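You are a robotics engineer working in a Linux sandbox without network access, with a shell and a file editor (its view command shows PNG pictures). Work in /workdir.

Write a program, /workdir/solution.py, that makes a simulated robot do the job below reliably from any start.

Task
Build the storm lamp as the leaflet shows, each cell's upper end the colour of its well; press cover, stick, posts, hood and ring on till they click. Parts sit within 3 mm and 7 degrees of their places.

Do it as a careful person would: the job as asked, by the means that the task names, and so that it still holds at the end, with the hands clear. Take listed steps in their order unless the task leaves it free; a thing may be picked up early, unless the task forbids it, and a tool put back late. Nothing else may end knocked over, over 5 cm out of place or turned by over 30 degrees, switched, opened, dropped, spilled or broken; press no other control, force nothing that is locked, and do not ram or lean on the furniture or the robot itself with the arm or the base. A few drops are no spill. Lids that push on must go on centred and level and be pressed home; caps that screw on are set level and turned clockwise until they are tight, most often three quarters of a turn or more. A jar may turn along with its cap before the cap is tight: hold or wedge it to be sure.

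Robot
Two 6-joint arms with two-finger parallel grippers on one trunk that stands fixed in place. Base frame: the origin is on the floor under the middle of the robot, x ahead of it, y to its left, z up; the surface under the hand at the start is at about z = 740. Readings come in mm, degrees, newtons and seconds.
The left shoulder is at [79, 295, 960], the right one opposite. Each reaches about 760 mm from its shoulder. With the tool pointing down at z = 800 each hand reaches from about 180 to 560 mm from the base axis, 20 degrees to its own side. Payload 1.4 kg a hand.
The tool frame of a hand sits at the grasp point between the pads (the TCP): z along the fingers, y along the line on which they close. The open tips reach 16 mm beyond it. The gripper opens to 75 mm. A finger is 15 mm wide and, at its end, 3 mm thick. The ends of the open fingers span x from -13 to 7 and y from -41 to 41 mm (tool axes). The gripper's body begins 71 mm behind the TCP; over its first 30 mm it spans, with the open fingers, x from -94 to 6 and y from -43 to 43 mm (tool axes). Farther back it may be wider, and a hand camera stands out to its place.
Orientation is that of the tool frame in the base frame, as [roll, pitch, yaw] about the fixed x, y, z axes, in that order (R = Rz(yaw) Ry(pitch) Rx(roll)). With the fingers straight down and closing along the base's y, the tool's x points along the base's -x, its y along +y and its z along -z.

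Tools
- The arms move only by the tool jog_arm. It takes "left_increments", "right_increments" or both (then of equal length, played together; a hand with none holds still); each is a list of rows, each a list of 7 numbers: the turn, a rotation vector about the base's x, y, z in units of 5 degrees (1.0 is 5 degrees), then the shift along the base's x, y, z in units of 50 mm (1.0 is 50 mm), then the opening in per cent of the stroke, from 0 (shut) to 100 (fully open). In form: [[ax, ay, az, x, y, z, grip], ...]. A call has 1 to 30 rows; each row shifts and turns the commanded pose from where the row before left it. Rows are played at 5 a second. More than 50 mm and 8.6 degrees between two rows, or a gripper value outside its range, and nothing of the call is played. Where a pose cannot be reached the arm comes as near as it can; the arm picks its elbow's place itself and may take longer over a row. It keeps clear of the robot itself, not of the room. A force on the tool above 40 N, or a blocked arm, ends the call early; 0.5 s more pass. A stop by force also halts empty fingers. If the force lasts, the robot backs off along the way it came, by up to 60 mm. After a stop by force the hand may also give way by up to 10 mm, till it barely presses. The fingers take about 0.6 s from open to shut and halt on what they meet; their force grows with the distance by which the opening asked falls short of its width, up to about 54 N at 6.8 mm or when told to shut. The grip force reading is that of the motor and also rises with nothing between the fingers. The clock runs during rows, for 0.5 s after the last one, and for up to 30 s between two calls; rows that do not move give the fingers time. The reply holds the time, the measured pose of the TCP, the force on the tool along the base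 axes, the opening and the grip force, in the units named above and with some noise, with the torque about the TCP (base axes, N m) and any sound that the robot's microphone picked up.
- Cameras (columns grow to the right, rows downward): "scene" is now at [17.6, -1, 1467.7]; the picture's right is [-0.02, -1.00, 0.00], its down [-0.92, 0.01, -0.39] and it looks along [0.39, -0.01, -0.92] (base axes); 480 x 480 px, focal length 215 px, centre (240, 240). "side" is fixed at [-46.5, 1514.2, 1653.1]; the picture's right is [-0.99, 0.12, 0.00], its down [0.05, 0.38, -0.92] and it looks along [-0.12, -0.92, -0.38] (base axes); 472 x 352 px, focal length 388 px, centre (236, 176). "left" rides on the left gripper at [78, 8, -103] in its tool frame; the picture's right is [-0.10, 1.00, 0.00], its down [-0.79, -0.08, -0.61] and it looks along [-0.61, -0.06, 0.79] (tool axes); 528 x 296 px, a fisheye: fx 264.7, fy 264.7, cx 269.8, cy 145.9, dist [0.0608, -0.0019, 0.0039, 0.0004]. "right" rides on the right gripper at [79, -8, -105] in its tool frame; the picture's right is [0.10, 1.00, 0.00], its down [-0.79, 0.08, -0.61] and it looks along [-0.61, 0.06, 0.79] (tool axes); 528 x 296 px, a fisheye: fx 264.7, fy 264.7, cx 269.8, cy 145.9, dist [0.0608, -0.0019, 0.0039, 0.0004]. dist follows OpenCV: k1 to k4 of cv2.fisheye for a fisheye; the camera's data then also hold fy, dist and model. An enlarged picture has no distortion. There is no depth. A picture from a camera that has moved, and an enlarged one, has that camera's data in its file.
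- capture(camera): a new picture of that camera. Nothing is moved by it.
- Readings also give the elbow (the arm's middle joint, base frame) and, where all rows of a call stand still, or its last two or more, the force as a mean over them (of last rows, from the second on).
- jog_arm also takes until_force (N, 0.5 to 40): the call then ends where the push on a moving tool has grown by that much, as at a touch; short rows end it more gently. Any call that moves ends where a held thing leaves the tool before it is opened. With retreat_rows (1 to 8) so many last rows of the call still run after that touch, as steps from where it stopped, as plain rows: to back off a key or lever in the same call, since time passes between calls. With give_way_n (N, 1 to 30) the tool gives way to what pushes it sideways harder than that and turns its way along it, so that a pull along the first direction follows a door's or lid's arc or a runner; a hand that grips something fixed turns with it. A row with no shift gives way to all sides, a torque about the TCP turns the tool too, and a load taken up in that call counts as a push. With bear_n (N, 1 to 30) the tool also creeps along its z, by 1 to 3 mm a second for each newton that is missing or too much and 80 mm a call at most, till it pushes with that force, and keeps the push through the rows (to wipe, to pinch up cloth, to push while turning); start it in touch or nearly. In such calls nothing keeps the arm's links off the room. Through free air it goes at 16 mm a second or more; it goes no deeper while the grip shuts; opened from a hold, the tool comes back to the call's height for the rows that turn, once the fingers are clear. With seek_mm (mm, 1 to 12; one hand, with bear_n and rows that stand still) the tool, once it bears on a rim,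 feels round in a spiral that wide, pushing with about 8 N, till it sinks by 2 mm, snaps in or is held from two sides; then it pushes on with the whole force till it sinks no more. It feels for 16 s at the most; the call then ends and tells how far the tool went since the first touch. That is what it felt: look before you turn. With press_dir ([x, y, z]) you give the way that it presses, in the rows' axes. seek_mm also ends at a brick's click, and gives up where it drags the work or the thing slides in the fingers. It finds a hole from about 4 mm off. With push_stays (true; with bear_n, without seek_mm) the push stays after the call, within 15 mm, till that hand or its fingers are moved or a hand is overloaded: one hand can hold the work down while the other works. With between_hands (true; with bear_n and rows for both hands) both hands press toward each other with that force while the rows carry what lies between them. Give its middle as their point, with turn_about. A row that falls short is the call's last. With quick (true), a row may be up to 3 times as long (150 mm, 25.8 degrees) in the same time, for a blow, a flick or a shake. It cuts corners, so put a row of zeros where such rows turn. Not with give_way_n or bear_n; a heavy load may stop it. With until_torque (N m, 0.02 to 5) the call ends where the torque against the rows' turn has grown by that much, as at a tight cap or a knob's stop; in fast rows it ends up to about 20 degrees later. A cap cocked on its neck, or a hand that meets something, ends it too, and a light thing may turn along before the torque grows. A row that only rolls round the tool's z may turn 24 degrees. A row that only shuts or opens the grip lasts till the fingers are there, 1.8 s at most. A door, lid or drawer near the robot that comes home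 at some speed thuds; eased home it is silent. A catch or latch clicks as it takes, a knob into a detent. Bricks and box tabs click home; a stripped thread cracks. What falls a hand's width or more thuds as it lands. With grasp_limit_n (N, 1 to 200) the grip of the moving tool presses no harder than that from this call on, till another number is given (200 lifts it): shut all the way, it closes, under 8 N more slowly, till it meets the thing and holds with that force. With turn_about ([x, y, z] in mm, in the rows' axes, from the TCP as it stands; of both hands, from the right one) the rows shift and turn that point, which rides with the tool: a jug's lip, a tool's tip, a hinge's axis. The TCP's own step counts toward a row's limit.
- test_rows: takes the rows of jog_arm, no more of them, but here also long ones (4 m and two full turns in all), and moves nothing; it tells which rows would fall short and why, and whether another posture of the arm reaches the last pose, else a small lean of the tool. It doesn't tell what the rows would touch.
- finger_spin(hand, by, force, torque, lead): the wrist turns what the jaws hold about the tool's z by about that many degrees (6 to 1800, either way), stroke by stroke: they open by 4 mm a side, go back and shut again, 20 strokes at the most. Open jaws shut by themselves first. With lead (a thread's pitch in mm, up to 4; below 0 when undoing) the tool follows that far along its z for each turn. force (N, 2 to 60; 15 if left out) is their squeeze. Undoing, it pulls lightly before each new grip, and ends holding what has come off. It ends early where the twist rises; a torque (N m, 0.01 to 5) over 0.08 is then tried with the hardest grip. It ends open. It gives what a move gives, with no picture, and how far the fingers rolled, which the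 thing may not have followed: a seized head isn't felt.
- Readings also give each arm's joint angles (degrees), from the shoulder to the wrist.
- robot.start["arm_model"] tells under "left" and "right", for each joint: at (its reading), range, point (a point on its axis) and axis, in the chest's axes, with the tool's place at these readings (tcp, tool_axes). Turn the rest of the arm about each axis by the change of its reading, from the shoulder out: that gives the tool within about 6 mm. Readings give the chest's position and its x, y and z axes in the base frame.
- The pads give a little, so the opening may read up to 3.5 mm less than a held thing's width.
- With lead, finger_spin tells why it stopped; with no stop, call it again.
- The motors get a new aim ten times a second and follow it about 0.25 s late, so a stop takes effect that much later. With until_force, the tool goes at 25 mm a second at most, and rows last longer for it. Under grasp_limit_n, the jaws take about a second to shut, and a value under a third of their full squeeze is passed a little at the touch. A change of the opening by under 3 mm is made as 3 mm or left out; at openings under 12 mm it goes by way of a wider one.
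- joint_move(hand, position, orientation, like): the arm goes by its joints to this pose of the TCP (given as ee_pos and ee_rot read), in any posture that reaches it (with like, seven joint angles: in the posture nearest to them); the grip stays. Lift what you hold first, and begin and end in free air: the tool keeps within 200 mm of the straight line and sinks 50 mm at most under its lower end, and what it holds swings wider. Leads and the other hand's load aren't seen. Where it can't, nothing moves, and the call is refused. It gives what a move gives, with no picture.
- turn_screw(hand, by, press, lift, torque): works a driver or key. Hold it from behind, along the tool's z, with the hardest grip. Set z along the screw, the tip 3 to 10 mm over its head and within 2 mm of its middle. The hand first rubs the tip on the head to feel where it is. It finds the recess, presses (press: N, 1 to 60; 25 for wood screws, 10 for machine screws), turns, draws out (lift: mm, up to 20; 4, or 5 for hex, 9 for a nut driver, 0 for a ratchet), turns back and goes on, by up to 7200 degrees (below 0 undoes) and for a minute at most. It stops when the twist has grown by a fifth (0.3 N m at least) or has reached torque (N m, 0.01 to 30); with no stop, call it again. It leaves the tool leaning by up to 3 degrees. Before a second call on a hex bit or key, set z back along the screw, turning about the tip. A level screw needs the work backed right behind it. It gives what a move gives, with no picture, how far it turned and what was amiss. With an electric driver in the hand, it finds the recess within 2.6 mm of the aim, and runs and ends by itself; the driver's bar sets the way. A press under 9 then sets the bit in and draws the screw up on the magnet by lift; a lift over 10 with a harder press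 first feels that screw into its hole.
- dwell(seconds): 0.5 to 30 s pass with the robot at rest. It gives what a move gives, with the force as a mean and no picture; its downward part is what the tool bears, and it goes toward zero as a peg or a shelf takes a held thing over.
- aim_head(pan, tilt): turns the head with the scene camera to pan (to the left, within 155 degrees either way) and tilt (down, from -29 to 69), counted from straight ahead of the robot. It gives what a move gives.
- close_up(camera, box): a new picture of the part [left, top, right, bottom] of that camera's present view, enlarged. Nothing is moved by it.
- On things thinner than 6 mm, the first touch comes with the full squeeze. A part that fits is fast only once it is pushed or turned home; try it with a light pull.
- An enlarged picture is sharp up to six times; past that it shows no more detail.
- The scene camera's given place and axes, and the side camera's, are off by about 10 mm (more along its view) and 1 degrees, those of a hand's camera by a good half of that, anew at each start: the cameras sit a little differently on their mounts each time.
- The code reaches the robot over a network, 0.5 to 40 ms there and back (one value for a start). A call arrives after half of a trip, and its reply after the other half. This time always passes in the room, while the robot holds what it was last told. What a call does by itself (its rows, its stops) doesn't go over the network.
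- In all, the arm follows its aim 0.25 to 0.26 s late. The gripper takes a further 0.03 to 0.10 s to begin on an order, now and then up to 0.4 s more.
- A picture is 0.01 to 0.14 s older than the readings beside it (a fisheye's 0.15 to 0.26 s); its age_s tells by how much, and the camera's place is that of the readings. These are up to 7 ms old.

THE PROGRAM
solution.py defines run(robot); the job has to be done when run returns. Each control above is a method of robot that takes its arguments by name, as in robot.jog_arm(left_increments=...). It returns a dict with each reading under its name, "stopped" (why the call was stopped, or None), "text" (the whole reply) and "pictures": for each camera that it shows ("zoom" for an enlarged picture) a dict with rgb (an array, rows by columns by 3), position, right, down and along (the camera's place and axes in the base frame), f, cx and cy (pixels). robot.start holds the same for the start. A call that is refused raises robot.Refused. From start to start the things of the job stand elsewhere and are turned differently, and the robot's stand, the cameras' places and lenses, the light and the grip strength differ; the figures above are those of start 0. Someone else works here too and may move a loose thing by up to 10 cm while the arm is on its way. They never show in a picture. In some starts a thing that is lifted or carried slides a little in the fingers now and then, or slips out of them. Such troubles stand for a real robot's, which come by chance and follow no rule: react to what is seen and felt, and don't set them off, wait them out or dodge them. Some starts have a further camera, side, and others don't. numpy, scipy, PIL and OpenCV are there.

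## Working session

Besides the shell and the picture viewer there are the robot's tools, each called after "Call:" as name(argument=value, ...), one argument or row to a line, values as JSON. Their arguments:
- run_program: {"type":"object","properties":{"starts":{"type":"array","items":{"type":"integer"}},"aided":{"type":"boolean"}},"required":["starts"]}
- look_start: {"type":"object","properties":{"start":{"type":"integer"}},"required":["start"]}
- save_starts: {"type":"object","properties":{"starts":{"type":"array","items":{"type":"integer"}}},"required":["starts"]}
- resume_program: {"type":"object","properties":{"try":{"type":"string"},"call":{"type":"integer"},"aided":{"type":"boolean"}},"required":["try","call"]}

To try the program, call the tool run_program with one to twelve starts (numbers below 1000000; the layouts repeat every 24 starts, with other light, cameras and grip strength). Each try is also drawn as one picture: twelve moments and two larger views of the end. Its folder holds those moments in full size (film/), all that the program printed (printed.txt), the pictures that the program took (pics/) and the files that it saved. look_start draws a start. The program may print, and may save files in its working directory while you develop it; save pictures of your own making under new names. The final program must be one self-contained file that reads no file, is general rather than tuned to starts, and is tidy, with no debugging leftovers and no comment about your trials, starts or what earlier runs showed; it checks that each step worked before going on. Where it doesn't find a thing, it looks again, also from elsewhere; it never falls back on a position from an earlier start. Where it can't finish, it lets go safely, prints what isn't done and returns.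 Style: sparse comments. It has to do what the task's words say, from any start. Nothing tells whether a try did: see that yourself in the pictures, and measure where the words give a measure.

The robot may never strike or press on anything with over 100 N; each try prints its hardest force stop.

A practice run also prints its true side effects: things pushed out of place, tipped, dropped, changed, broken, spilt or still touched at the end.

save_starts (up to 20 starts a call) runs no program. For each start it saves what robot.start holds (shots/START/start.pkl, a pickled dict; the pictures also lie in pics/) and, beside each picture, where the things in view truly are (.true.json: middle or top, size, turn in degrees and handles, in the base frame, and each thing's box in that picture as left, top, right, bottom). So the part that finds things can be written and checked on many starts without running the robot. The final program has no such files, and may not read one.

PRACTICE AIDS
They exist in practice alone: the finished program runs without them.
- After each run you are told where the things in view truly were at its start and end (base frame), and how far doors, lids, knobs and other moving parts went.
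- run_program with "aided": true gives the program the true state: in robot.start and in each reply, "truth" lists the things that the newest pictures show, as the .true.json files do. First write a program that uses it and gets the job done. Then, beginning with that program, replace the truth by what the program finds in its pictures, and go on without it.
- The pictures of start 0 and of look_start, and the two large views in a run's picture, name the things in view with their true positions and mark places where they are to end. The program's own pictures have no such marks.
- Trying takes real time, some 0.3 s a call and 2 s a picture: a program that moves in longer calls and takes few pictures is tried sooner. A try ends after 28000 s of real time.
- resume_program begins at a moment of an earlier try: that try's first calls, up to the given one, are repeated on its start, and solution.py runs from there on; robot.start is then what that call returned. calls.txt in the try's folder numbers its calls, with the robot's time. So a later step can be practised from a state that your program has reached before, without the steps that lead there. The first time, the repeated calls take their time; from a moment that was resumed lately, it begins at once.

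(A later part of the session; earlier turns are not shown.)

Call:
run_program(
  starts=[74,75,76,77,78,79,80,81,82,83,84,85],
)

```text
start 74: the program ran to its end; ended at 1079 s after 684 calls; force stops 0; side effects: none; picture: runs/046_start74/film.png
truly, at the start (base frame, mm): lamp base middle [290.0, 1.0, 757.0], turned 1.0 degrees; lamp cell middle [222.0, 307.0, 765.0], turned -135.0 degrees; lamp cell middle [317.0, 296.0, 765.0], turned 71.0 degrees; lamp cell middle [223.0, 123.0, 770.0], turned 92.0 degrees; lamp cell middle [288.0, 125.0, 770.0], turned 92.0 degrees; reflector middle [224.0, -344.0, 753.0], turned 79.0 degrees; clear globe middle [416.0, -261.0, 784.0], turned -140.0 degrees; cell cover middle [230.0, -156.0, 770.0], turned -114.0 degrees; light stick middle [421.0, 209.0, 781.0], turned -88.0 degrees; guard post middle [356.0, 207.0, 798.0], turned -88.0 degrees; guard post middle [358.0, 127.0, 798.0], turned -88.0 degrees; lamp hood middle [371.0, -145.0, 756.0], turned 11.0 degrees; carrying ring middle [396.0, 43.0, 748.0], turned -86.0 degrees; lamp parts board middle [322.0, 166.0, 749.0], turned -88.0 degrees; storm lamp leaflet middle [574.0, 2.0, 873.0], turned -90.0 degrees; cross divider middle [314.0, 485.0, 782.0], turned -90.0 degrees
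truly, at the end (base frame, mm): lamp base middle [289.0, 1.0, 757.0], turned 1.0 degrees; lamp cell middle [307.0, 20.0, 771.0], turned -59.0 degrees; lamp cell middle [271.0, -17.0, 771.0], turned -59.0 degrees; lamp cell middle [271.0, 20.0, 771.0], turned 76.0 degrees; lamp cell middle [308.0, -17.0, 771.0], turned 92.0 degrees; reflector middle [289.0, 2.0, 819.0], turned 166.0 degrees; clear globe middle [289.0, 2.0, 851.0], turned -95.0 degrees; cell cover middle [289.0, 2.0, 796.0], turned 1.0 degrees; light stick middle [289.0, 2.0, 850.0], turned -28.0 degrees; guard post middle [250.0, 1.0, 856.0], turned -74.0 degrees; guard post middle [329.0, 2.0, 856.0], turned -59.0 degrees; lamp hood middle [289.0, 2.0, 912.0], turned 1.0 degrees; carrying ring middle [289.0, 2.0, 949.0], turned 1.0 degrees; short mould wall middle [370.0, 485.0, 771.0], turned -90.0 degrees; skimming bowl leaflet middle [576.0, -435.0, 873.0], turned 90.0 degrees; cross divider middle [314.0, 485.0, 782.0], turned -90.0 degrees
The lamp is built.

start 75: the program ran to its end; ended at 1313 s after 838 calls; force stops 0; side effects: none; picture: runs/046_start75/film.png
truly, at the start (base frame, mm): lamp base middle [276.0, -161.0, 757.0], turned -75.0 degrees; lamp cell middle [331.0, 100.0, 770.0], turned -12.0 degrees; lamp cell middle [398.0, 214.0, 765.0], turned -144.0 degrees; lamp cell middle [265.0, 20.0, 770.0], turned 90.0 degrees; lamp cell middle [330.0, 20.0, 770.0], turned 90.0 degrees; reflector middle [441.0, -73.0, 753.0], turned 115.0 degrees; clear globe middle [430.0, -352.0, 784.0], turned -114.0 degrees; cell cover middle [292.0, -368.0, 770.0], turned -61.0 degrees; light stick middle [465.0, 100.0, 781.0], turned -90.0 degrees; guard post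 middle [400.0, 100.0, 798.0], turned -90.0 degrees; guard post middle [400.0, 20.0, 798.0], turned -90.0 degrees; lamp hood middle [423.0, -205.0, 756.0], turned -110.0 degrees; carrying ring middle [246.0, 188.0, 748.0], turned -36.0 degrees; lamp parts board middle [365.0, 60.0, 749.0], turned -90.0 degrees; storm lamp leaflet middle [624.0, -98.0, 873.0], turned -90.0 degrees; cross divider middle [312.0, 385.0, 782.0], turned -90.0 degrees
truly, at the end (base frame, mm): lamp base middle [274.0, -172.0, 757.0], turned -69.0 degrees; lamp cell middle [299.0, -182.0, 771.0], turned -96.0 degrees; lamp cell middle [251.0, -161.0, 771.0], turned 147.0 degrees; lamp cell middle [264.0, -195.0, 771.0], turned 112.0 degrees; lamp cell middle [286.0, -147.0, 771.0], turned 65.0 degrees; reflector middle [275.0, -172.0, 819.0], turned 124.0 degrees; clear globe middle [275.0, -172.0, 851.0], turned -77.0 degrees; cell cover middle [275.0, -172.0, 796.0], turned -69.0 degrees; light stick middle [275.0, -172.0, 850.0], turned 127.0 degrees; guard post middle [401.0, 100.0, 798.0], turned -90.0 degrees; guard post middle [289.0, -208.0, 856.0], turned 151.0 degrees; lamp hood middle [423.0, -205.0, 756.0], turned -110.0 degrees; carrying ring middle [246.0, 188.0, 748.0], turned -36.0 degrees; cross divider middle [364.0, 385.0, 782.0], turned -90.0 degrees; short mould wall middle [420.0, 385.0, 771.0], turned -90.0 degrees; cross divider middle [312.0, 385.0, 782.0], turned -90.0 degrees
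Not done: the post is not home: the lamp is lost. Not fitted: post, post, hood, ring.

start 76: the program ran to its end; ended at 1176 s after 779 calls; force stops 0; side effects: none; picture: runs/046_start76/film.png
truly, at the start (base frame, mm): lamp base middle [300.0, -9.0, 757.0], turned 87.0 degrees; lamp cell middle [244.0, 262.0, 765.0], turned 164.0 degrees; lamp cell middle [437.0, -13.0, 765.0], turned 91.0 degrees; lamp cell middle [226.0, 90.0, 770.0], turned 90.0 degrees; lamp cell middle [291.0, 90.0, 770.0], turned 90.0 degrees; reflector middle [337.0, -311.0, 753.0], turned 179.0 degrees; clear globe middle [414.0, -326.0, 784.0], turned -76.0 degrees; cell cover middle [211.0, -152.0, 770.0], turned -131.0 degrees; light stick middle [426.0, 170.0, 781.0], turned -90.0 degrees; guard post middle [361.0, 170.0, 798.0], turned -90.0 degrees; guard post middle [361.0, 90.0, 798.0], turned -90.0 degrees; lamp hood middle [390.0, -143.0, 756.0], turned -37.0 degrees; carrying ring middle [357.0, 266.0, 748.0], turned -55.0 degrees; lamp parts board middle [326.0, 130.0, 749.0], turned -90.0 degrees; storm lamp leaflet middle [574.0, 2.0, 873.0], turned -90.0 degrees; cross divider middle [314.0, 485.0, 782.0], turned -90.0 degrees
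truly, at the end (base frame, mm): lamp base middle [299.0, -10.0, 757.0], turned 87.0 degrees; lamp cell middle [281.0, 9.0, 771.0], turned 101.0 degrees; lamp cell middle [316.0, -30.0, 771.0], turned 73.0 degrees; lamp cell middle [318.0, 7.0, 771.0], turned 132.0 degrees; lamp cell middle [279.0, -28.0, 771.0], turned 87.0 degrees; reflector middle [298.0, -10.0, 819.0], turned -109.0 degrees; clear globe middle [298.0, -10.0, 851.0], turned -18.0 degrees; cell cover middle [298.0, -10.0, 796.0], turned 88.0 degrees; light stick middle [298.0, -10.0, 850.0], turned -123.0 degrees; guard post middle [297.0, -49.0, 856.0], turned -167.0 degrees; guard post middle [300.0, 30.0, 856.0], turned -152.0 degrees; lamp hood middle [298.0, -10.0, 912.0], turned -93.0 degrees; carrying ring middle [298.0, -10.0, 949.0], turned -93.0 degrees; skimming bowl leaflet middle [576.0, -435.0, 873.0], turned 90.0 degrees; short mould wall middle [370.0, 485.0, 771.0], turned -90.0 degrees; short mould wall middle [428.0, 485.0, 771.0], turned -90.0 degrees
The lamp is built.

start 77: the program ran to its end; ended at 1203 s after 789 calls; force stops 0; side effects: none; picture: runs/046_start77/film.png
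truly, at the start (base frame, mm): lamp base middle [501.0, -60.0, 757.0], turned -87.0 degrees; lamp cell middle [371.0, -30.0, 765.0], turned -120.0 degrees; lamp cell middle [511.0, 301.0, 765.0], turned -34.0 degrees; lamp cell middle [363.0, 66.0, 770.0], turned 87.0 degrees; lamp cell middle [428.0, 62.0, 770.0], turned 87.0 degrees; reflector middle [461.0, -384.0, 753.0], turned -162.0 degrees; clear globe middle [586.0, -309.0, 784.0], turned 178.0 degrees; cell cover middle [372.0, -223.0, 770.0], turned -109.0 degrees; light stick middle [567.0, 134.0, 781.0], turned -93.0 degrees; guard post middle [502.0, 138.0, 798.0], turned -93.0 degrees; guard post middle [498.0, 58.0, 798.0], turned -93.0 degrees; lamp hood middle [540.0, -195.0, 756.0], turned -40.0 degrees; carrying ring middle [416.0, 250.0, 748.0], turned -53.0 degrees; lamp parts board middle [465.0, 100.0, 749.0], turned -93.0 degrees; cross divider middle [360.0, 435.0, 782.0], turned -90.0 degrees; cross divider middle [412.0, 435.0, 782.0], turned -90.0 degrees
truly, at the end (base frame, mm): lamp base middle [498.0, -61.0, 757.0], turned -87.0 degrees; lamp cell middle [480.0, -44.0, 771.0], turned -132.0 degrees; lamp cell middle [519.0, -78.0, 771.0], turned -91.0 degrees; lamp cell middle [481.0, -81.0, 771.0], turned 74.0 degrees; lamp cell middle [516.0, -41.0, 771.0], turned 74.0 degrees; reflector middle [499.0, -62.0, 819.0], turned -54.0 degrees; clear globe middle [499.0, -62.0, 851.0], turned -148.0 degrees; cell cover middle [499.0, -61.0, 796.0], turned -87.0 degrees; light stick middle [499.0, -61.0, 850.0], turned -117.0 degrees; guard post middle [497.0, -22.0, 856.0], turned -146.0 degrees; guard post middle [502.0, -101.0, 856.0], turned -41.0 degrees; lamp hood middle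 [499.0, -61.0, 912.0], turned -87.0 degrees; carrying ring middle [499.0, -61.0, 949.0], turned -87.0 degrees; cross divider middle [360.0, 435.0, 782.0], turned -90.0 degrees; cross divider middle [412.0, 435.0, 782.0], turned -90.0 degrees; cross divider middle [464.0, 435.0, 782.0], turned -90.0 degrees
The lamp is built.

start 78: the program ran to its end; ended at 1148 s after 767 calls; force stops 0; side effects: none; picture: runs/046_start78/film.png
truly, at the start (base frame, mm): lamp base middle [389.0, -110.0, 757.0], turned -90.0 degrees; lamp cell middle [304.0, -52.0, 765.0], turned -26.0 degrees; lamp cell middle [469.0, -38.0, 765.0], turned 81.0 degrees; lamp cell middle [265.0, 20.0, 770.0], turned 90.0 degrees; lamp cell middle [330.0, 20.0, 770.0], turned 90.0 degrees; reflector middle [411.0, -377.0, 753.0], turned -168.0 degrees; clear globe middle [406.0, -469.0, 784.0], turned -4.0 degrees; cell cover middle [273.0, -260.0, 770.0], turned -115.0 degrees; light stick middle [465.0, 100.0, 781.0], turned -90.0 degrees; guard post middle [400.0, 100.0, 798.0], turned -90.0 degrees; guard post middle [400.0, 20.0, 798.0], turned -90.0 degrees; lamp hood middle [424.0, -264.0, 756.0], turned 19.0 degrees; carrying ring middle [325.0, 188.0, 748.0], turned -144.0 degrees; lamp parts board middle [365.0, 60.0, 749.0], turned -90.0 degrees; storm lamp leaflet middle [624.0, -98.0, 873.0], turned -90.0 degrees; cross divider middle [260.0, 385.0, 782.0], turned -90.0 degrees
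truly, at the end (base frame, mm): lamp base middle [388.0, -110.0, 757.0], turned -90.0 degrees; lamp cell middle [370.0, -92.0, 771.0], turned -42.0 degrees; lamp cell middle [407.0, -128.0, 771.0], turned 6.0 degrees; lamp cell middle [407.0, -92.0, 771.0], turned 60.0 degrees; lamp cell middle [370.0, -129.0, 771.0], turned 60.0 degrees; reflector middle [388.0, -110.0, 819.0], turned -123.0 degrees; clear globe middle [389.0, -110.0, 851.0], turned 55.0 degrees; cell cover middle [389.0, -110.0, 796.0], turned -90.0 degrees; light stick middle [389.0, -110.0, 850.0], turned -164.0 degrees; guard post middle [389.0, -71.0, 856.0], turned -45.0 degrees; guard post middle [388.0, -150.0, 856.0], turned -45.0 degrees; lamp hood middle [389.0, -110.0, 912.0], turned 90.0 degrees; carrying ring middle [389.0, -110.0, 949.0], turned -90.0 degrees; cross divider middle [364.0, 385.0, 782.0], turned -90.0 degrees; short mould wall middle [420.0, 385.0, 771.0], turned -90.0 degrees; cross divider middle [312.0, 385.0, 782.0], turned -90.0 degrees
The lamp is built.

start 79: the program ran to its end; ended at 1236 s after 797 calls; force stops 0; side effects: none; picture: runs/046_start79/film.png
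truly, at the start (base frame, mm): lamp base middle [427.0, -65.0, 757.0], turned -92.0 degrees; lamp cell middle [469.0, 273.0, 765.0], turned -24.0 degrees; lamp cell middle [342.0, -101.0, 765.0], turned 79.0 degrees; lamp cell middle [236.0, 51.0, 770.0], turned 91.0 degrees; lamp cell middle [301.0, 52.0, 770.0], turned 91.0 degrees; reflector middle [298.0, -356.0, 753.0], turned -171.0 degrees; clear globe middle [408.0, -347.0, 784.0], turned 159.0 degrees; cell cover middle [293.0, -203.0, 770.0], turned -134.0 degrees; light stick middle [435.0, 133.0, 781.0], turned -89.0 degrees; guard post middle [370.0, 132.0, 798.0], turned -89.0 degrees; guard post middle [371.0, 52.0, 798.0], turned -89.0 degrees; lamp hood middle [440.0, -195.0, 756.0], turned -40.0 degrees; carrying ring middle [360.0, 247.0, 748.0], turned 167.0 degrees; lamp parts board middle [335.0, 92.0, 749.0], turned -89.0 degrees; cross divider middle [312.0, 435.0, 782.0], turned -90.0 degrees; storm lamp leaflet middle [624.0, -48.0, 873.0], turned -90.0 degrees
truly, at the end (base frame, mm): lamp base middle [424.0, -67.0, 757.0], turned -90.0 degrees; lamp cell middle [443.0, -85.0, 771.0], turned -85.0 degrees; lamp cell middle [407.0, -48.0, 771.0], turned 78.0 degrees; lamp cell middle [406.0, -85.0, 771.0], turned 59.0 degrees; lamp cell middle [443.0, -48.0, 771.0], turned 75.0 degrees; reflector middle [424.0, -67.0, 819.0], turned -141.0 degrees; clear globe middle [424.0, -67.0, 851.0], turned -152.0 degrees; cell cover middle [425.0, -67.0, 796.0], turned -90.0 degrees; light stick middle [425.0, -67.0, 850.0], turned -120.0 degrees; guard post middle [425.0, -27.0, 856.0], turned -151.0 degrees; guard post middle [425.0, -106.0, 856.0], turned -45.0 degrees; lamp hood middle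 [425.0, -67.0, 912.0], turned -90.0 degrees; carrying ring middle [425.0, -67.0, 949.0], turned -90.0 degrees; cross divider middle [364.0, 435.0, 782.0], turned -90.0 degrees; short mould wall middle [420.0, 435.0, 771.0], turned -90.0 degrees; cross divider middle [312.0, 435.0, 782.0], turned -90.0 degrees
The lamp is built.

start 80: the program ran to its end; ended at 1123 s after 759 calls; force stops 0; side effects: none; picture: runs/046_start80/film.png
truly, at the start (base frame, mm): lamp base middle [349.0, -55.0, 757.0], turned 176.0 degrees; lamp cell middle [401.0, 262.0, 765.0], turned -57.0 degrees; lamp cell middle [455.0, 208.0, 765.0], turned 90.0 degrees; lamp cell middle [265.0, 70.0, 770.0], turned 90.0 degrees; lamp cell middle [330.0, 70.0, 770.0], turned 90.0 degrees; reflector middle [314.0, -363.0, 753.0], turned -173.0 degrees; clear globe middle [408.0, -423.0, 784.0], turned 17.0 degrees; cell cover middle [286.0, -204.0, 770.0], turned -125.0 degrees; light stick middle [465.0, 150.0, 781.0], turned -90.0 degrees; guard post middle [400.0, 150.0, 798.0], turned -90.0 degrees; guard post middle [400.0, 70.0, 798.0], turned -90.0 degrees; lamp hood middle [436.0, -197.0, 756.0], turned -41.0 degrees; carrying ring middle [474.0, 16.0, 748.0], turned -97.0 degrees; cross divider middle [260.0, 435.0, 782.0], turned -90.0 degrees; cross divider middle [312.0, 435.0, 782.0], turned -90.0 degrees; cross divider middle [364.0, 435.0, 782.0], turned -90.0 degrees
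truly, at the end (base frame, mm): lamp base middle [346.0, -55.0, 757.0], turned 176.0 degrees; lamp cell middle [366.0, -39.0, 771.0], turned -106.0 degrees; lamp cell middle [326.0, -73.0, 771.0], turned 71.0 degrees; lamp cell middle [363.0, -75.0, 771.0], turned 102.0 degrees; lamp cell middle [329.0, -35.0, 771.0], turned 71.0 degrees; reflector middle [346.0, -55.0, 819.0], turned -116.0 degrees; clear globe middle [346.0, -55.0, 851.0], turned 88.0 degrees; cell cover middle [346.0, -55.0, 796.0], turned 177.0 degrees; light stick middle [346.0, -55.0, 850.0], turned -49.0 degrees; guard post middle [386.0, -58.0, 856.0], turned -63.0 degrees; guard post middle [307.0, -53.0, 856.0], turned -139.0 degrees; lamp hood middle [346.0, -55.0, 912.0], turned -3.0 degrees; carrying ring middle [346.0, -55.0, 949.0], turned -4.0 degrees; cross divider middle [364.0, 435.0, 782.0], turned -90.0 degrees; short mould wall middle [420.0, 435.0, 771.0], turned -90.0 degrees; cross divider middle [312.0, 435.0, 782.0], turned -90.0 degrees
The lamp is built.

start 81: the program ran to its end; ended at 1141 s after 753 calls; force stops 0; side effects: none; picture: runs/046_start81/film.png
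truly, at the start (base frame, mm): lamp base middle [310.0, -7.0, 757.0], turned -96.0 degrees; lamp cell middle [333.0, 270.0, 765.0], turned -30.0 degrees; lamp cell middle [408.0, 320.0, 765.0], turned 157.0 degrees; lamp cell middle [184.0, 115.0, 770.0], turned 91.0 degrees; lamp cell middle [249.0, 116.0, 770.0], turned 91.0 degrees; reflector middle [416.0, -347.0, 753.0], turned 59.0 degrees; clear globe middle [420.0, -250.0, 784.0], turned -90.0 degrees; cell cover middle [295.0, -316.0, 770.0], turned 129.0 degrees; light stick middle [382.0, 199.0, 781.0], turned -89.0 degrees; guard post middle [317.0, 197.0, 798.0], turned -89.0 degrees; guard post middle [319.0, 117.0, 798.0], turned -89.0 degrees; lamp hood middle [369.0, -143.0, 756.0], turned -33.0 degrees; carrying ring middle [405.0, 41.0, 748.0], turned 29.0 degrees; lamp parts board middle [283.0, 157.0, 749.0], turned -89.0 degrees; storm lamp leaflet middle [574.0, 2.0, 873.0], turned -90.0 degrees; cross divider middle [314.0, 485.0, 782.0], turned -90.0 degrees
truly, at the end (base frame, mm): lamp base middle [311.0, -9.0, 757.0], turned -96.0 degrees; lamp cell middle [295.0, 11.0, 771.0], turned -81.0 degrees; lamp cell middle [328.0, -29.0, 771.0], turned 75.0 degrees; lamp cell middle [331.0, 7.0, 771.0], turned 70.0 degrees; lamp cell middle [291.0, -26.0, 771.0], turned 85.0 degrees; clear globe middle [312.0, -10.0, 851.0], turned -52.0 degrees; cell cover middle [312.0, -9.0, 796.0], turned -97.0 degrees; light stick middle [312.0, -9.0, 850.0], turned -96.0 degrees; guard post middle [316.0, 30.0, 856.0], turned -171.0 degrees; guard post middle [307.0, -49.0, 856.0], turned -157.0 degrees; lamp hood middle [312.0, -9.0, 912.0], turned -97.0 degrees; carrying ring middle [312.0,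 -9.0, 949.0], turned -97.0 degrees; short mould wall middle [370.0, 485.0, 771.0], turned -90.0 degrees; short mould wall middle [428.0, 485.0, 771.0], turned -90.0 degrees; cross divider middle [314.0, 485.0, 782.0], turned -90.0 degrees; picnic box leaflet middle [576.0, 439.0, 873.0], turned 90.0 degrees
The lamp is built.

start 82: the program ran to its end; ended at 1288 s after 829 calls; force stops 0; side effects: none; picture: runs/046_start82/film.png
truly, at the start (base frame, mm): lamp base middle [421.0, -94.0, 757.0], turned -74.0 degrees; lamp cell middle [303.0, 153.0, 765.0], turned -131.0 degrees; lamp cell middle [232.0, 213.0, 765.0], turned -97.0 degrees; lamp cell middle [265.0, 20.0, 770.0], turned 90.0 degrees; lamp cell middle [330.0, 20.0, 770.0], turned 90.0 degrees; reflector middle [446.0, -378.0, 753.0], turned -117.0 degrees; clear globe middle [270.0, -454.0, 784.0], turned 98.0 degrees; cell cover middle [263.0, -264.0, 770.0], turned 23.0 degrees; light stick middle [465.0, 100.0, 781.0], turned -90.0 degrees; guard post middle [400.0, 100.0, 798.0], turned -90.0 degrees; guard post middle [400.0, 20.0, 798.0], turned -90.0 degrees; lamp hood middle [455.0, -229.0, 756.0], turned -179.0 degrees; carrying ring middle [468.0, 189.0, 748.0], turned -32.0 degrees; lamp parts board middle [365.0, 60.0, 749.0], turned -90.0 degrees; cross divider middle [312.0, 385.0, 782.0], turned -90.0 degrees; cross divider middle [364.0, 385.0, 782.0], turned -90.0 degrees
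truly, at the end (base frame, mm): lamp base middle [420.0, -96.0, 757.0], turned -74.0 degrees; lamp cell middle [443.0, -109.0, 771.0], turned 141.0 degrees; lamp cell middle [398.0, -83.0, 771.0], turned -157.0 degrees; lamp cell middle [408.0, -119.0, 771.0], turned 60.0 degrees; lamp cell middle [433.0, -73.0, 771.0], turned 106.0 degrees; reflector middle [421.0, -96.0, 819.0], turned -72.0 degrees; clear globe middle [420.0, -96.0, 851.0], turned -157.0 degrees; cell cover middle [420.0, -96.0, 796.0], turned -74.0 degrees; light stick middle [420.0, -96.0, 850.0], turned -179.0 degrees; guard post middle [410.0, -58.0, 856.0], turned -30.0 degrees; guard post middle [431.0, -134.0, 856.0], turned -30.0 degrees; lamp hood middle [420.0, -96.0, 912.0], turned -75.0 degrees; carrying ring middle [420.0, -96.0, 949.0], turned -75.0 degrees; cross divider middle [364.0, 385.0, 782.0], turned -90.0 degrees; short mould wall middle [420.0, 385.0, 771.0], turned -90.0 degrees; cross divider middle [312.0, 385.0, 782.0], turned -90.0 degrees
The lamp is built.

start 83: the program ran to its end; ended at 1161 s after 742 calls; force stops 0; side effects: none; picture: runs/046_start83/film.png
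truly, at the start (base frame, mm): lamp base middle [358.0, -52.0, 757.0], turned -96.0 degrees; lamp cell middle [272.0, 261.0, 765.0], turned -11.0 degrees; lamp cell middle [365.0, 224.0, 765.0], turned -4.0 degrees; lamp cell middle [265.0, 70.0, 770.0], turned 90.0 degrees; lamp cell middle [330.0, 70.0, 770.0], turned 90.0 degrees; reflector middle [455.0, -347.0, 753.0], turned 146.0 degrees; clear globe middle [356.0, -361.0, 784.0], turned -103.0 degrees; cell cover middle [266.0, -185.0, 770.0], turned -136.0 degrees; light stick middle [465.0, 150.0, 781.0], turned -90.0 degrees; guard post middle [400.0, 150.0, 798.0], turned -90.0 degrees; guard post middle [400.0, 70.0, 798.0], turned -90.0 degrees; lamp hood middle [447.0, -189.0, 756.0], turned -88.0 degrees; carrying ring middle [469.0, -13.0, 748.0], turned 103.0 degrees; lamp parts board middle [365.0, 110.0, 749.0], turned -90.0 degrees; storm lamp leaflet middle [624.0, -48.0, 873.0], turned -90.0 degrees; cross divider middle [312.0, 435.0, 782.0], turned -90.0 degrees
truly, at the end (base frame, mm): lamp base middle [356.0, -52.0, 757.0], turned -96.0 degrees; lamp cell middle [373.0, -73.0, 771.0], turned -18.0 degrees; lamp cell middle [340.0, -32.0, 771.0], turned -116.0 degrees; lamp cell middle [336.0, -68.0, 771.0], turned 68.0 degrees; clear globe middle [356.0, -52.0, 851.0], turned -51.0 degrees; cell cover middle [356.0, -52.0, 796.0], turned -97.0 degrees; light stick middle [356.0, -52.0, 850.0], turned -156.0 degrees; guard post middle [361.0, -13.0, 856.0], turned -157.0 degrees; guard post middle [352.0, -91.0, 856.0], turned -156.0 degrees; lamp hood middle [356.0, -52.0, 912.0], turned -97.0 degrees; carrying ring middle [356.0, -52.0, 949.0], turned 83.0 degrees; cross divider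 middle [364.0, 435.0, 782.0], turned -90.0 degrees; short mould wall middle [420.0, 435.0, 771.0], turned -90.0 degrees; cross divider middle [312.0, 435.0, 782.0], turned -90.0 degrees; short mould wall middle [478.0, 435.0, 771.0], turned -90.0 degrees; cross divider middle [260.0, 435.0, 782.0], turned -90.0 degrees
The lamp is built.

start 84: the program ran to its end; ended at 1131 s after 752 calls; force stops 0; side effects: none; picture: runs/046_start84/film.png
truly, at the start (base frame, mm): lamp base middle [434.0, -49.0, 757.0], turned -59.0 degrees; lamp cell middle [308.0, 239.0, 765.0], turned 48.0 degrees; lamp cell middle [336.0, 20.0, 765.0], turned 133.0 degrees; lamp cell middle [277.0, 87.0, 770.0], turned 92.0 degrees; lamp cell middle [342.0, 90.0, 770.0], turned 92.0 degrees; reflector middle [248.0, -323.0, 753.0], turned 168.0 degrees; clear globe middle [478.0, -296.0, 784.0], turned -88.0 degrees; cell cover middle [352.0, -429.0, 770.0], turned 172.0 degrees; light stick middle [474.0, 174.0, 781.0], turned -88.0 degrees; guard post middle [409.0, 172.0, 798.0], turned -88.0 degrees; guard post middle [412.0, 92.0, 798.0], turned -88.0 degrees; lamp hood middle [364.0, -199.0, 756.0], turned -74.0 degrees; carrying ring middle [263.0, -57.0, 748.0], turned 129.0 degrees; lamp parts board middle [375.0, 131.0, 749.0], turned -88.0 degrees; storm lamp leaflet middle [624.0, -48.0, 873.0], turned -90.0 degrees; cross divider middle [260.0, 435.0, 782.0], turned -90.0 degrees
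truly, at the end (base frame, mm): lamp base middle [433.0, -50.0, 757.0], turned -58.0 degrees; lamp cell middle [459.0, -56.0, 771.0], turned -11.0 degrees; lamp cell middle [408.0, -44.0, 771.0], turned 135.0 degrees; lamp cell middle [427.0, -75.0, 771.0], turned 63.0 degrees; lamp cell middle [439.0, -25.0, 771.0], turned 77.0 degrees; reflector middle [433.0, -50.0, 819.0], turned -101.0 degrees; clear globe middle [432.0, -50.0, 851.0], turned -41.0 degrees; cell cover middle [433.0, -50.0, 796.0], turned -58.0 degrees; light stick middle [433.0, -50.0, 850.0], turned -73.0 degrees; guard post middle [412.0, -16.0, 856.0], turned -134.0 degrees; guard post middle [454.0, -84.0, 856.0], turned 167.0 degrees; lamp hood middle [433.0, -50.0, 912.0], turned -58.0 degrees; carrying ring middle [433.0, -50.0, 949.0], turned -59.0 degrees; cross divider middle [364.0, 435.0, 782.0], turned -90.0 degrees; short mould wall middle [420.0, 435.0, 771.0], turned -90.0 degrees; cross divider middle [312.0, 435.0, 782.0], turned -90.0 degrees
The lamp is built.

start 85: the program ran to its end; ended at 584 s after 423 calls; force stops 0; side effects: none; picture: runs/046_start85/film.png
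truly, at the start (base frame, mm): lamp base middle [402.0, -92.0, 757.0], turned -70.0 degrees; lamp cell middle [523.0, 184.0, 765.0], turned -13.0 degrees; lamp cell middle [391.0, 203.0, 765.0], turned 43.0 degrees; lamp cell middle [315.0, 20.0, 770.0], turned 90.0 degrees; lamp cell middle [380.0, 20.0, 770.0], turned 90.0 degrees; reflector middle [451.0, -365.0, 753.0], turned 131.0 degrees; clear globe middle [470.0, -464.0, 784.0], turned 63.0 degrees; cell cover middle [343.0, -234.0, 770.0], turned -135.0 degrees; light stick middle [515.0, 100.0, 781.0], turned -90.0 degrees; guard post middle [450.0, 100.0, 798.0], turned -90.0 degrees; guard post middle [450.0, 20.0, 798.0], turned -90.0 degrees; lamp hood middle [474.0, -218.0, 756.0], turned -4.0 degrees; carrying ring middle [527.0, -107.0, 748.0], turned 27.0 degrees; cross divider middle [310.0, 385.0, 782.0], turned -90.0 degrees; cross divider middle [362.0, 385.0, 782.0], turned -90.0 degrees; cross divider middle [414.0, 385.0, 782.0], turned -90.0 degrees
truly, at the end (base frame, mm): lamp base middle [402.0, -92.0, 757.0], turned -70.0 degrees; lamp cell middle [523.0, 184.0, 765.0], turned -13.0 degrees; lamp cell middle [391.0, 203.0, 765.0], turned 43.0 degrees; lamp cell middle [315.0, 20.0, 770.0], turned 90.0 degrees; lamp cell middle [380.0, 20.0, 770.0], turned 90.0 degrees; reflector middle [451.0, -365.0, 753.0], turned 131.0 degrees; clear globe middle [470.0, -464.0, 784.0], turned 63.0 degrees; cell cover middle [343.0, -234.0, 770.0], turned -135.0 degrees; light stick middle [515.0, 100.0, 781.0], turned -90.0 degrees; guard post middle [450.0, 100.0, 798.0], turned -90.0 degrees; guard post middle [450.0, 20.0, 798.0], turned -90.0 degrees; lamp hood middle [474.0, -218.0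, 756.0], turned -4.0 degrees; carrying ring middle [527.0, -107.0, 748.0], turned 27.0 degrees; cross divider middle [362.0, 385.0, 782.0], turned -90.0 degrees; cross divider middle [414.0, 385.0, 782.0], turned -90.0 degrees; cross divider middle [310.0, 385.0, 782.0], turned -90.0 degrees
Not done: the parts are not all found. Not fitted: all parts.
```

```bash
cd /workdir
cat src/i_find.py
```

```text
# ---------------------------------------------------------------- finding the parts

SPOTS = np.array([(x, y) for y in (-120, 40, 200, -280, 360, -440) for x in (390, 230, 550)], float)
SHIFTS = (0, 0), (-50, 70), (60, -70)


def patch(spot, half=80, height=TABLE + 20):
    return np.array([[spot[0] + x, spot[1] + y, height] for x in (-half, 0, half) for y in (-half, 0, half)])


def overlap(kind, T, other):
    balls = part_balls(kind, T)
    return (distances(np.vstack([balls[:, :3], apply(T, SHAPES[kind].middle)]), bulk(other))).min() < 0


class Finder(Eyes):
    """The search for the parts on the table."""

    def looker(self, point, swap):
        """Choose an empty hand to look at a point, and take the other one out of its way."""
        central = abs(point[1]) < 200
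        arm = self.arms[int(point[1] < 0) ^ bool(swap and central)]
        arm = arm if arm.load is None else self.other(arm)
        if central and abs(self.other(arm).place()[1, 3]) < 250:
            self.park(self.other(arm))
        return arm

    def explore(self, spots, swap=False):
        """Visit spots of the table in turn; yields an enlarged picture of each."""
        spots = list(map(tuple, spots))
        while spots:
            first = spots[0]
            arm = self.looker(first, swap)
            self.view(arm, patch(first), 300)
            for spot in list(spots):
                eye = arm.camera.place()[:3, 3]
                if spot == first or (norm(eye[:2] - spot) < eye[2] - TABLE
                                     and self.visible(arm, arm.place()[None], patch(spot))[0] > 0.85):
                    spots.remove(spot)
                    yield spot, self.picture(arm, [*spot, TABLE + 20], 150)

    def over_board(self, point):
        return any(distances(np.array([*point[:2], TABLE + 5]), bulk(board)) < 0 for board in self.get("board"))

    def sockets(self, kind):
        """Where the board can hold a part upright."""
        return [apply(board.place(), [x, y, z]) for board in self.get("board") for x, y, r, z in HOLES
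                if 0 < r - SHAPES[kind].radius < 1.5]

    def floor(self, kind, point, lying=False):
        """The height at which a part rests at a point; None where it cannot stand."""
        if kind == "board" or not self.over_board(point):
            return TABLE
        return TABLE + 18 if lying else next((p[2] for p in self.sockets(kind) if norm(p[:2] - point[:2]) < 12), None)

    def sightings(self, pic, spot, kind, rest, others, span=1):
        """The likeliest places near a spot for a part that rests in this way: (merit, sight, pose on the table)."""
        shape, camera, lying = SHAPES[kind], pic.arm.camera, lies(kind, rest)
        middle, eye = apply(rest, shape.middle), camera.place()[:3, 3]
        turns = {"board": range(0, 360, 10) if self.attempt > 1 else (-10, 0, 10), "base": (0, 22, 45, 67)}
        yaws = range(0, 360, 24) if lying else turns.get(kind, (0,))

        def stood(point, yaw):
            return at(*point[:2], self.floor(kind, point, lying) or TABLE, yaw) @ rest

        def slide(point, yaws, reach):
            guesses = [inv(camera.place()) @ stood(point, yaw) for yaw in yaws]
            if Edges(pic, shape, guesses[0], others, 12).share < 0.45:
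                return 0, point, 0
            score, T = search(pic, shape, guesses, reach, others)[0]
            T = camera.place() @ T
            ray = apply(T, shape.middle) - eye
            height = apply(stood(point, 0), shape.middle)[2]
            return score, eye + ray * (height - eye[2]) / ray[2] - middle, yaw_of(T @ inv(rest))

        steps = np.arange(-span, span + 1) * 70
        rough, found = [slide(np.add(spot, d), yaws, 42) for d in itertools.product(steps, steps)], []
        rough = sorted([r for r in rough if self.floor(kind, r[1], lying)], key=lambda r: -r[0])[:3]
        held = [slide(p, (0,), 9) for p in self.sockets(kind) if not lying and norm(p[:2] - spot) < 42 + 110 * span]
        flipped = [(score, point, yaw + 180) for score, point, yaw in rough if lying]
        for score, point, yaw in held + rough + flipped:
            axis = stood(point, yaw)[:3, 2]
            if score < 0.04 or any(norm(point[:2] - T[:2, 3]) < 15 and T[:3, 2] @ axis > 0.8 for _, _, T in found):
                continue
            if lying or kind == "board":
                fine = yaw + np.arange(-12, 13, 3)
            else:
                fine = range(0, 360, 6) if kind in KEYED else (0,)
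            T = stood(*slide(point, fine, 10)[1:])
            D = inv(camera.place()) @ T
            A, B = adjoint(inv(D)), adjoint(pose(T[:3, :3].T, shape.middle))
            doubt = A @ camera.doubt() @ A.T + B @ variance([4, 4, 2, 1, 1, 5]) @ B.T
            sight = refine(pic, shape, D, np.linalg.inv(doubt), others)
            share = Edges(pic, shape, sight.T, others).share
            found.append((sight.score * min(1, share / 0.75), sight, T))
        return sorted(found, key=lambda find: -find[0])

    def strays(self, pic, spot, kind, heights):
        """The likeliest poses near a spot for a part that has fallen onto or against something: (merit, pose)."""
        shape, camera = SHAPES[kind], pic.arm.camera
        C, hands, others = camera.place(), self.scenery(camera, *self.parts), self.scenery(camera)
        rests = [pose(turn([0, 0, yaw]) @ turn([tilt, 0, 0])) @ pose(p=-shape.middle)
                 for tilt, count in ((0, 1), (22, 6), (45, 10), (68, 14), (90, 15))
                 for yaw in np.arange(count) * 360 / count]
        rough, found = [], []
        for x, y, z in itertools.product((-70, 0, 70), (-70, 0, 70), heights):
            guesses = [inv(C) @ at(spot[0] + x, spot[1] + y, z + shape.size / 2) @ rest for rest in rests]
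            if Edges(pic, shape, guesses[0], hands, 12).share > 0.45:
                rough += search(pic, shape, guesses, 42, hands, 2)
        twins = [(part.shape, inv(part.place(camera))) for part in self.get(*(CELLS if kind in CELLS else [kind]))]
        for _, T in sorted(rough, key=lambda find: -find[0]):
            line = apply(T, shape.middle)
            if len(found) < 10 and all(twin.cast(S[:3, 3], unit(S[:3, :3] @ line)[None])[1] < 0 for twin, S in twins):
                A = adjoint(pose(T[:3, :3].T @ swing(UP, line), shape.middle))
                sight = Sight(T)
                for share in (1, 0.4):
                    doubt = A @ variance(share * np.array([3, 3, 14, 8, 8, 8])) @ A.T
                    sight = self.match(pic, shape, sight.T, doubt, others) or Sight(T)
                found.append((sight.score * min(1, Edges(pic, shape, sight.T, others).share / 0.6), C @ sight.T))
        return sorted(found, key=lambda find: -find[0])

    def admit(self, pic, kind, merit, sight, T):
        """Take a sighting into the map, unless something better explains that place."""
        rivals = [part for part in self.parts if "board" not in (kind, part.kind) and overlap(kind, T, part)
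                  or kind == part.kind and norm(gap(part.T, T)[:3]) < (1000 if kind == "board" else 42)]
        part = next((part for part in rivals if part.kind == kind and abs(gap(part.T, T)[3:]).max() < 10
                     and norm(gap(part.T, T)[:3]) < 42), None)
        if any(rival.merit > merit for rival in rivals if rival is not part):
            return
        self.parts = [one for one in self.parts if one not in rivals]
        part = part or Body(self.world, kind, None, T, [0] * 6)
        if part not in rivals or part.merit < min(merit, 0.4):
            self.stand(part, T, 20)
        part.merit = max(part.merit, merit)
        self.parts.append(part)
        if merit > 0.4:
            self.take_in(pic, part, sight)

    def taken(self, kind, T, part, hollow=()):
        return kind != "board" and any(overlap(kind, T, one) for one in self.parts
                                       if one is not part and one.kind not in ("board", *hollow))

    def stand(self, part, T, spread):
        part.put(None, T, [0] * 6)
        loose = 3 if self.over_board(T[:3, 3]) and part.kind != "board" or lies(part.kind, T) else 0.2
        part.loosen([spread, spread, loose / 2, loose, loose, 6], part.level())

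    def scan(self, pic, spot, kinds):
        for group in [kind for kind in kinds if kind == "board"], [kind for kind in kinds if kind != "board"]:
            finds = []
            for kind in group:
                unsure = [part for part in self.parts if kind == "board" or part.kind != "board"]
                rest, span = LYING[kind] if kind == "ring" else at(), 2 if kind == "board" else 1
                others = self.scenery(pic.arm.camera, *unsure)
                finds += [(kind, *find) for find in self.sightings(pic, spot, kind, rest, others, span)]
            for find in sorted(finds, key=lambda find: -find[1]):
                if find[1] > 0.24:
                    self.admit(pic, *find)
        self.parts = [part for part in self.parts if self.floor(part.kind, part.T[:3, 3], lies(part.kind, part.T))]

    def missing(self):
        return [kind for kind, count in COUNTS.items() if len(self.get(kind)) < count]

    def survey(self):
        """Look for the parts that are missing, each time from elsewhere; whether all are found."""
        for arm in self.arms:
            arm.grip(40)
            self.look(arm, apply(arm.place(), -10 * UP), 65, arm)
        for spot, pic in self.explore(SPOTS + SHIFTS[self.attempt % 3], self.attempt % 2):
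            self.scan(pic, spot, self.missing() if self.attempt else COUNTS)
            if self.attempt and not self.missing():
                break
        self.say("survey", [(part.kind, round(part.merit, 2)) for part in self.parts])
        for kind, count in COUNTS.items():
            for part in sorted(self.get(kind), key=lambda part: -part.merit):
                if not part.sure and sum(one.sure for one in self.get(kind)) < count:
                    part.sure = part.merit > 0.45 and kind not in ("base", "cover", "ring") or self.inspect(part)
                if not part.sure:
                    self.parts.remove(part)
        return not self.missing()

    def chart(self):
        """Add what stands in the board, and bound the work area."""
        board, = self.get("board")
        self.root, = self.get("base")
        self.area = np.vstack([part_balls(part.kind, part.T)[:, :2] for part in self.parts if part is not board]
                              + [apply(board.T, box((-125, 125), (-65, 65), (0,)))[:, :2]])
        for kind, (x, y, _, z) in zip(("post", "post", "stick"), (HOLES[4], HOLES[5], HOLES[7])):
            self.parts.append(Body(self.world, kind, board, at(x, y, z), [0.5, 0.5, 0.5, 1, 1, 1]))
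            self.parts[-1].attach(None)
        self.leaflet = board.T[1, 3] - 155
        self.furnish()

    def close_looks(self, points, size, steep=2):
        """Yields enlarged pictures of some points of the room, each from another side."""
        middle = np.mean(points, axis=0)
        for attempt in range(4):
            arm = self.looker(middle, attempt % 2)
            if self.view(arm, points, 200 + size, self.random.normal(size=3) if attempt >= steep else None):
                yield self.picture(arm, middle, size + 40)

    def inspect(self, part):
        """Make sure of a loose part from close by, and of which way round it is."""
        shape, T = part.shape, part.place()
        middle, lying = apply(T, shape.middle), lies(part.kind, T)
        rest = LYING[part.kind] if lying else at()
        for pic in self.close_looks(patch(middle, shape.size), shape.size):
            others = self.scenery(pic.arm.camera, part)
            finds = [(*find, kind) for kind in (CELLS if part.kind in CELLS and not lying else [part.kind])
                     for find in self.sightings(pic, middle[:2], kind, rest, others, 0)]
            merit, sight, T, kind = max(finds, key=lambda find: find[0], default=(0, None, None, None))
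            self.say("inspect", part.kind, [round(find[0], 2) for find in finds], kind)
            if merit > 0.27 and kind == part.kind and not self.taken(kind, T, part):
                part.merit = merit
                self.stand(part, T, 10)
                self.take_in(pic, part, sight)
                if part.kind not in MARKS or self.read_marks(pic, part):
                    return True
        return False

    def pin_down(self, part, T):
        """Make sure, from several sides, of a part that rests askew or on something."""
        shape, good, turned = part.shape, 0, part.kind not in ("cover", "hood")
        part.put(None, T, [8] * 6, pose(p=shape.middle))
        middle = apply(T, shape.middle)
        for count, pic in enumerate(self.close_looks(patch(middle, shape.size, middle[2]), shape.size, 1)):
            camera = pic.arm.camera
            if (self.sense(pic, part, 0.22) or 0) > 0.25:
                good += 1
                if not turned:
                    T, others = part.place(camera), self.scenery(camera, part)
                    yaw = max(range(0, 180, 5), key=lambda yaw: search(pic, shape, [T @ at(yaw=yaw)], 1, others)[0][0])
                    part.attach(None, at(yaw=yaw))
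                    part.loosen([0, 0, 0, 0, 0, 4])
                    self.sense(pic, part)
                    turned = part.kind not in MARKS or self.read_marks(pic, part)
            self.say("pin", part.kind, good, part.place()[:3, 3], tilt_of(part.place()))
            if good > 1 and turned or good < count:
                break
        return good > 1 and turned and self.can_rest(part) and not self.taken(part.kind, part.place(), part, BROAD)

    def can_rest(self, part):
        """Whether a part lies over the table, and is borne on all sides of its middle."""
        balls = part_balls(part.kind, part.place())
        room = distances(balls[:, :3], self.obstacles(part)) - balls[:, 3]
        sides = np.array([turn([0, 0, a])[0, :2] for a in range(0, 360, 30)])
        borne = (balls[room < 9, :2] - part.middle()[:2]) @ sides.T
        return (balls[:, 2] - balls[:, 3]).min() > TABLE - 7 and borne.max(0, initial=-99).min() > -10

    def read_marks(self, pic, part):
        """Turn the base or the cover to where its key or arrow shows, and read the wells' colours."""
        camera, (mark, period) = pic.arm.camera, MARKS[part.kind]
        others, scores = self.scenery(camera, part), {}
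        for yaw in range(0, 360, period):
            T = part.place(camera) @ at(yaw=yaw)
            sight = refine(pic, mark, T, [0.3] * 5 + [1], others + [(part.shape, T)], 2)
            scores[yaw] = sight.score
        second, best = sorted(scores, key=scores.get)[-2:]
        self.say("marks", part.kind, {k: round(v, 2) for k, v in scores.items()})
        if scores[best] < max(0.25, scores[second] + 0.15):
            return False
        part.attach(None, at(yaw=best))
        if part.kind == "base":
            around = np.radians(np.arange(0, 360, 10))
            rim = np.c_[14.5 * np.cos(around), 14.5 * np.sin(around), 33.7 + 0 * around]
            pixels = [pic.pixel(apply(part.place(camera) @ at(x, y), rim)).clip(0, pic.limit).astype(int)
                      for x, y in WELLS]
            red = np.array([pic.kinds[u[:, 1], u[:, 0], STUFF["R"]].mean() for u in pixels])
            self.say("wells", red * 10)
            if np.diff(np.sort(red))[1] < 0.12:
                return False
            self.wells = ["R" if value > np.median(red) else "K" for value in red]
            part.shape = base_shape(self.wells)
        return True

    def recognise(self, pic, spot, part, heights):
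        """Whether a missing part is near a spot: standing, lying, or fallen onto something at one of these heights."""
        kind, others = part.kind, self.scenery(pic.arm.camera)
        rests = [rest for rest in (at(), LYING.get(kind))[kind == "ring":] if rest is not None]

        def resting(spot, span):
            finds = [(merit, T) for rest in rests for merit, _, T in self.sightings(pic, spot, kind, rest, others, span)
                     if not self.taken(kind, T, part)]
            return max(finds, key=lambda find: find[0], default=(0, None))

        merit, T = resting(spot, 1)
        fallen = self.strays(pic, spot, kind, heights)[:1] if merit < 0.4 and kind not in ("board", "base") else []
        for _, S in fallen:
            merit, T = max((merit, T), resting(apply(S, part.shape.middle)[:2], 0), key=lambda find: find[0])
        self.say("find", kind, np.array(spot), merit, *[v for m, S in fallen for v in (m, S[:3, 3], tilt_of(S))])
        fallen = [(worth, S) for worth, S in fallen if worth > 0.27]
        if any(0.8 * worth > merit and self.pin_down(part, S) for worth, S in fallen):
            return True
        if merit > 0.26:
            self.stand(part, T, 10)
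            if self.inspect(part):
                return True
        return any(0.8 * worth <= merit and self.pin_down(part, S) for worth, S in fallen)

    def find(self, part):
        """Look for a part that has moved or fallen, from where it last was outwards."""
        last = part.middle()[:2]
        low, high = self.area.min(0) - 110, self.area.max(0) + 110
        self.parts.remove(part)
        try:
            for attempt, shift in enumerate(SHIFTS[:2]):
                spots = [spot for spot in SPOTS + shift if (spot > low).all() and (spot < high).all()]
                spots.sort(key=lambda spot: norm(spot - last))
                for spot, pic in self.explore([last] + spots, attempt):
                    tops = [apply(one.place(), BULK[one.kind][0][-1] * UP) for one in self.get(*BROAD)]
                    highest = max([top[2] for top in tops if norm(top[:2] - spot) < 150], default=TABLE)
                    if self.recognise(pic, spot, part, np.arange(TABLE + 5, highest + 25, 40)):
                        return self.furnish(part_balls(part.kind, part.place())[:, :2] if part.kind != "board" else ())
            raise Trouble("the %s is lost" % part.kind)
        finally:
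            self.parts.append(part)
```

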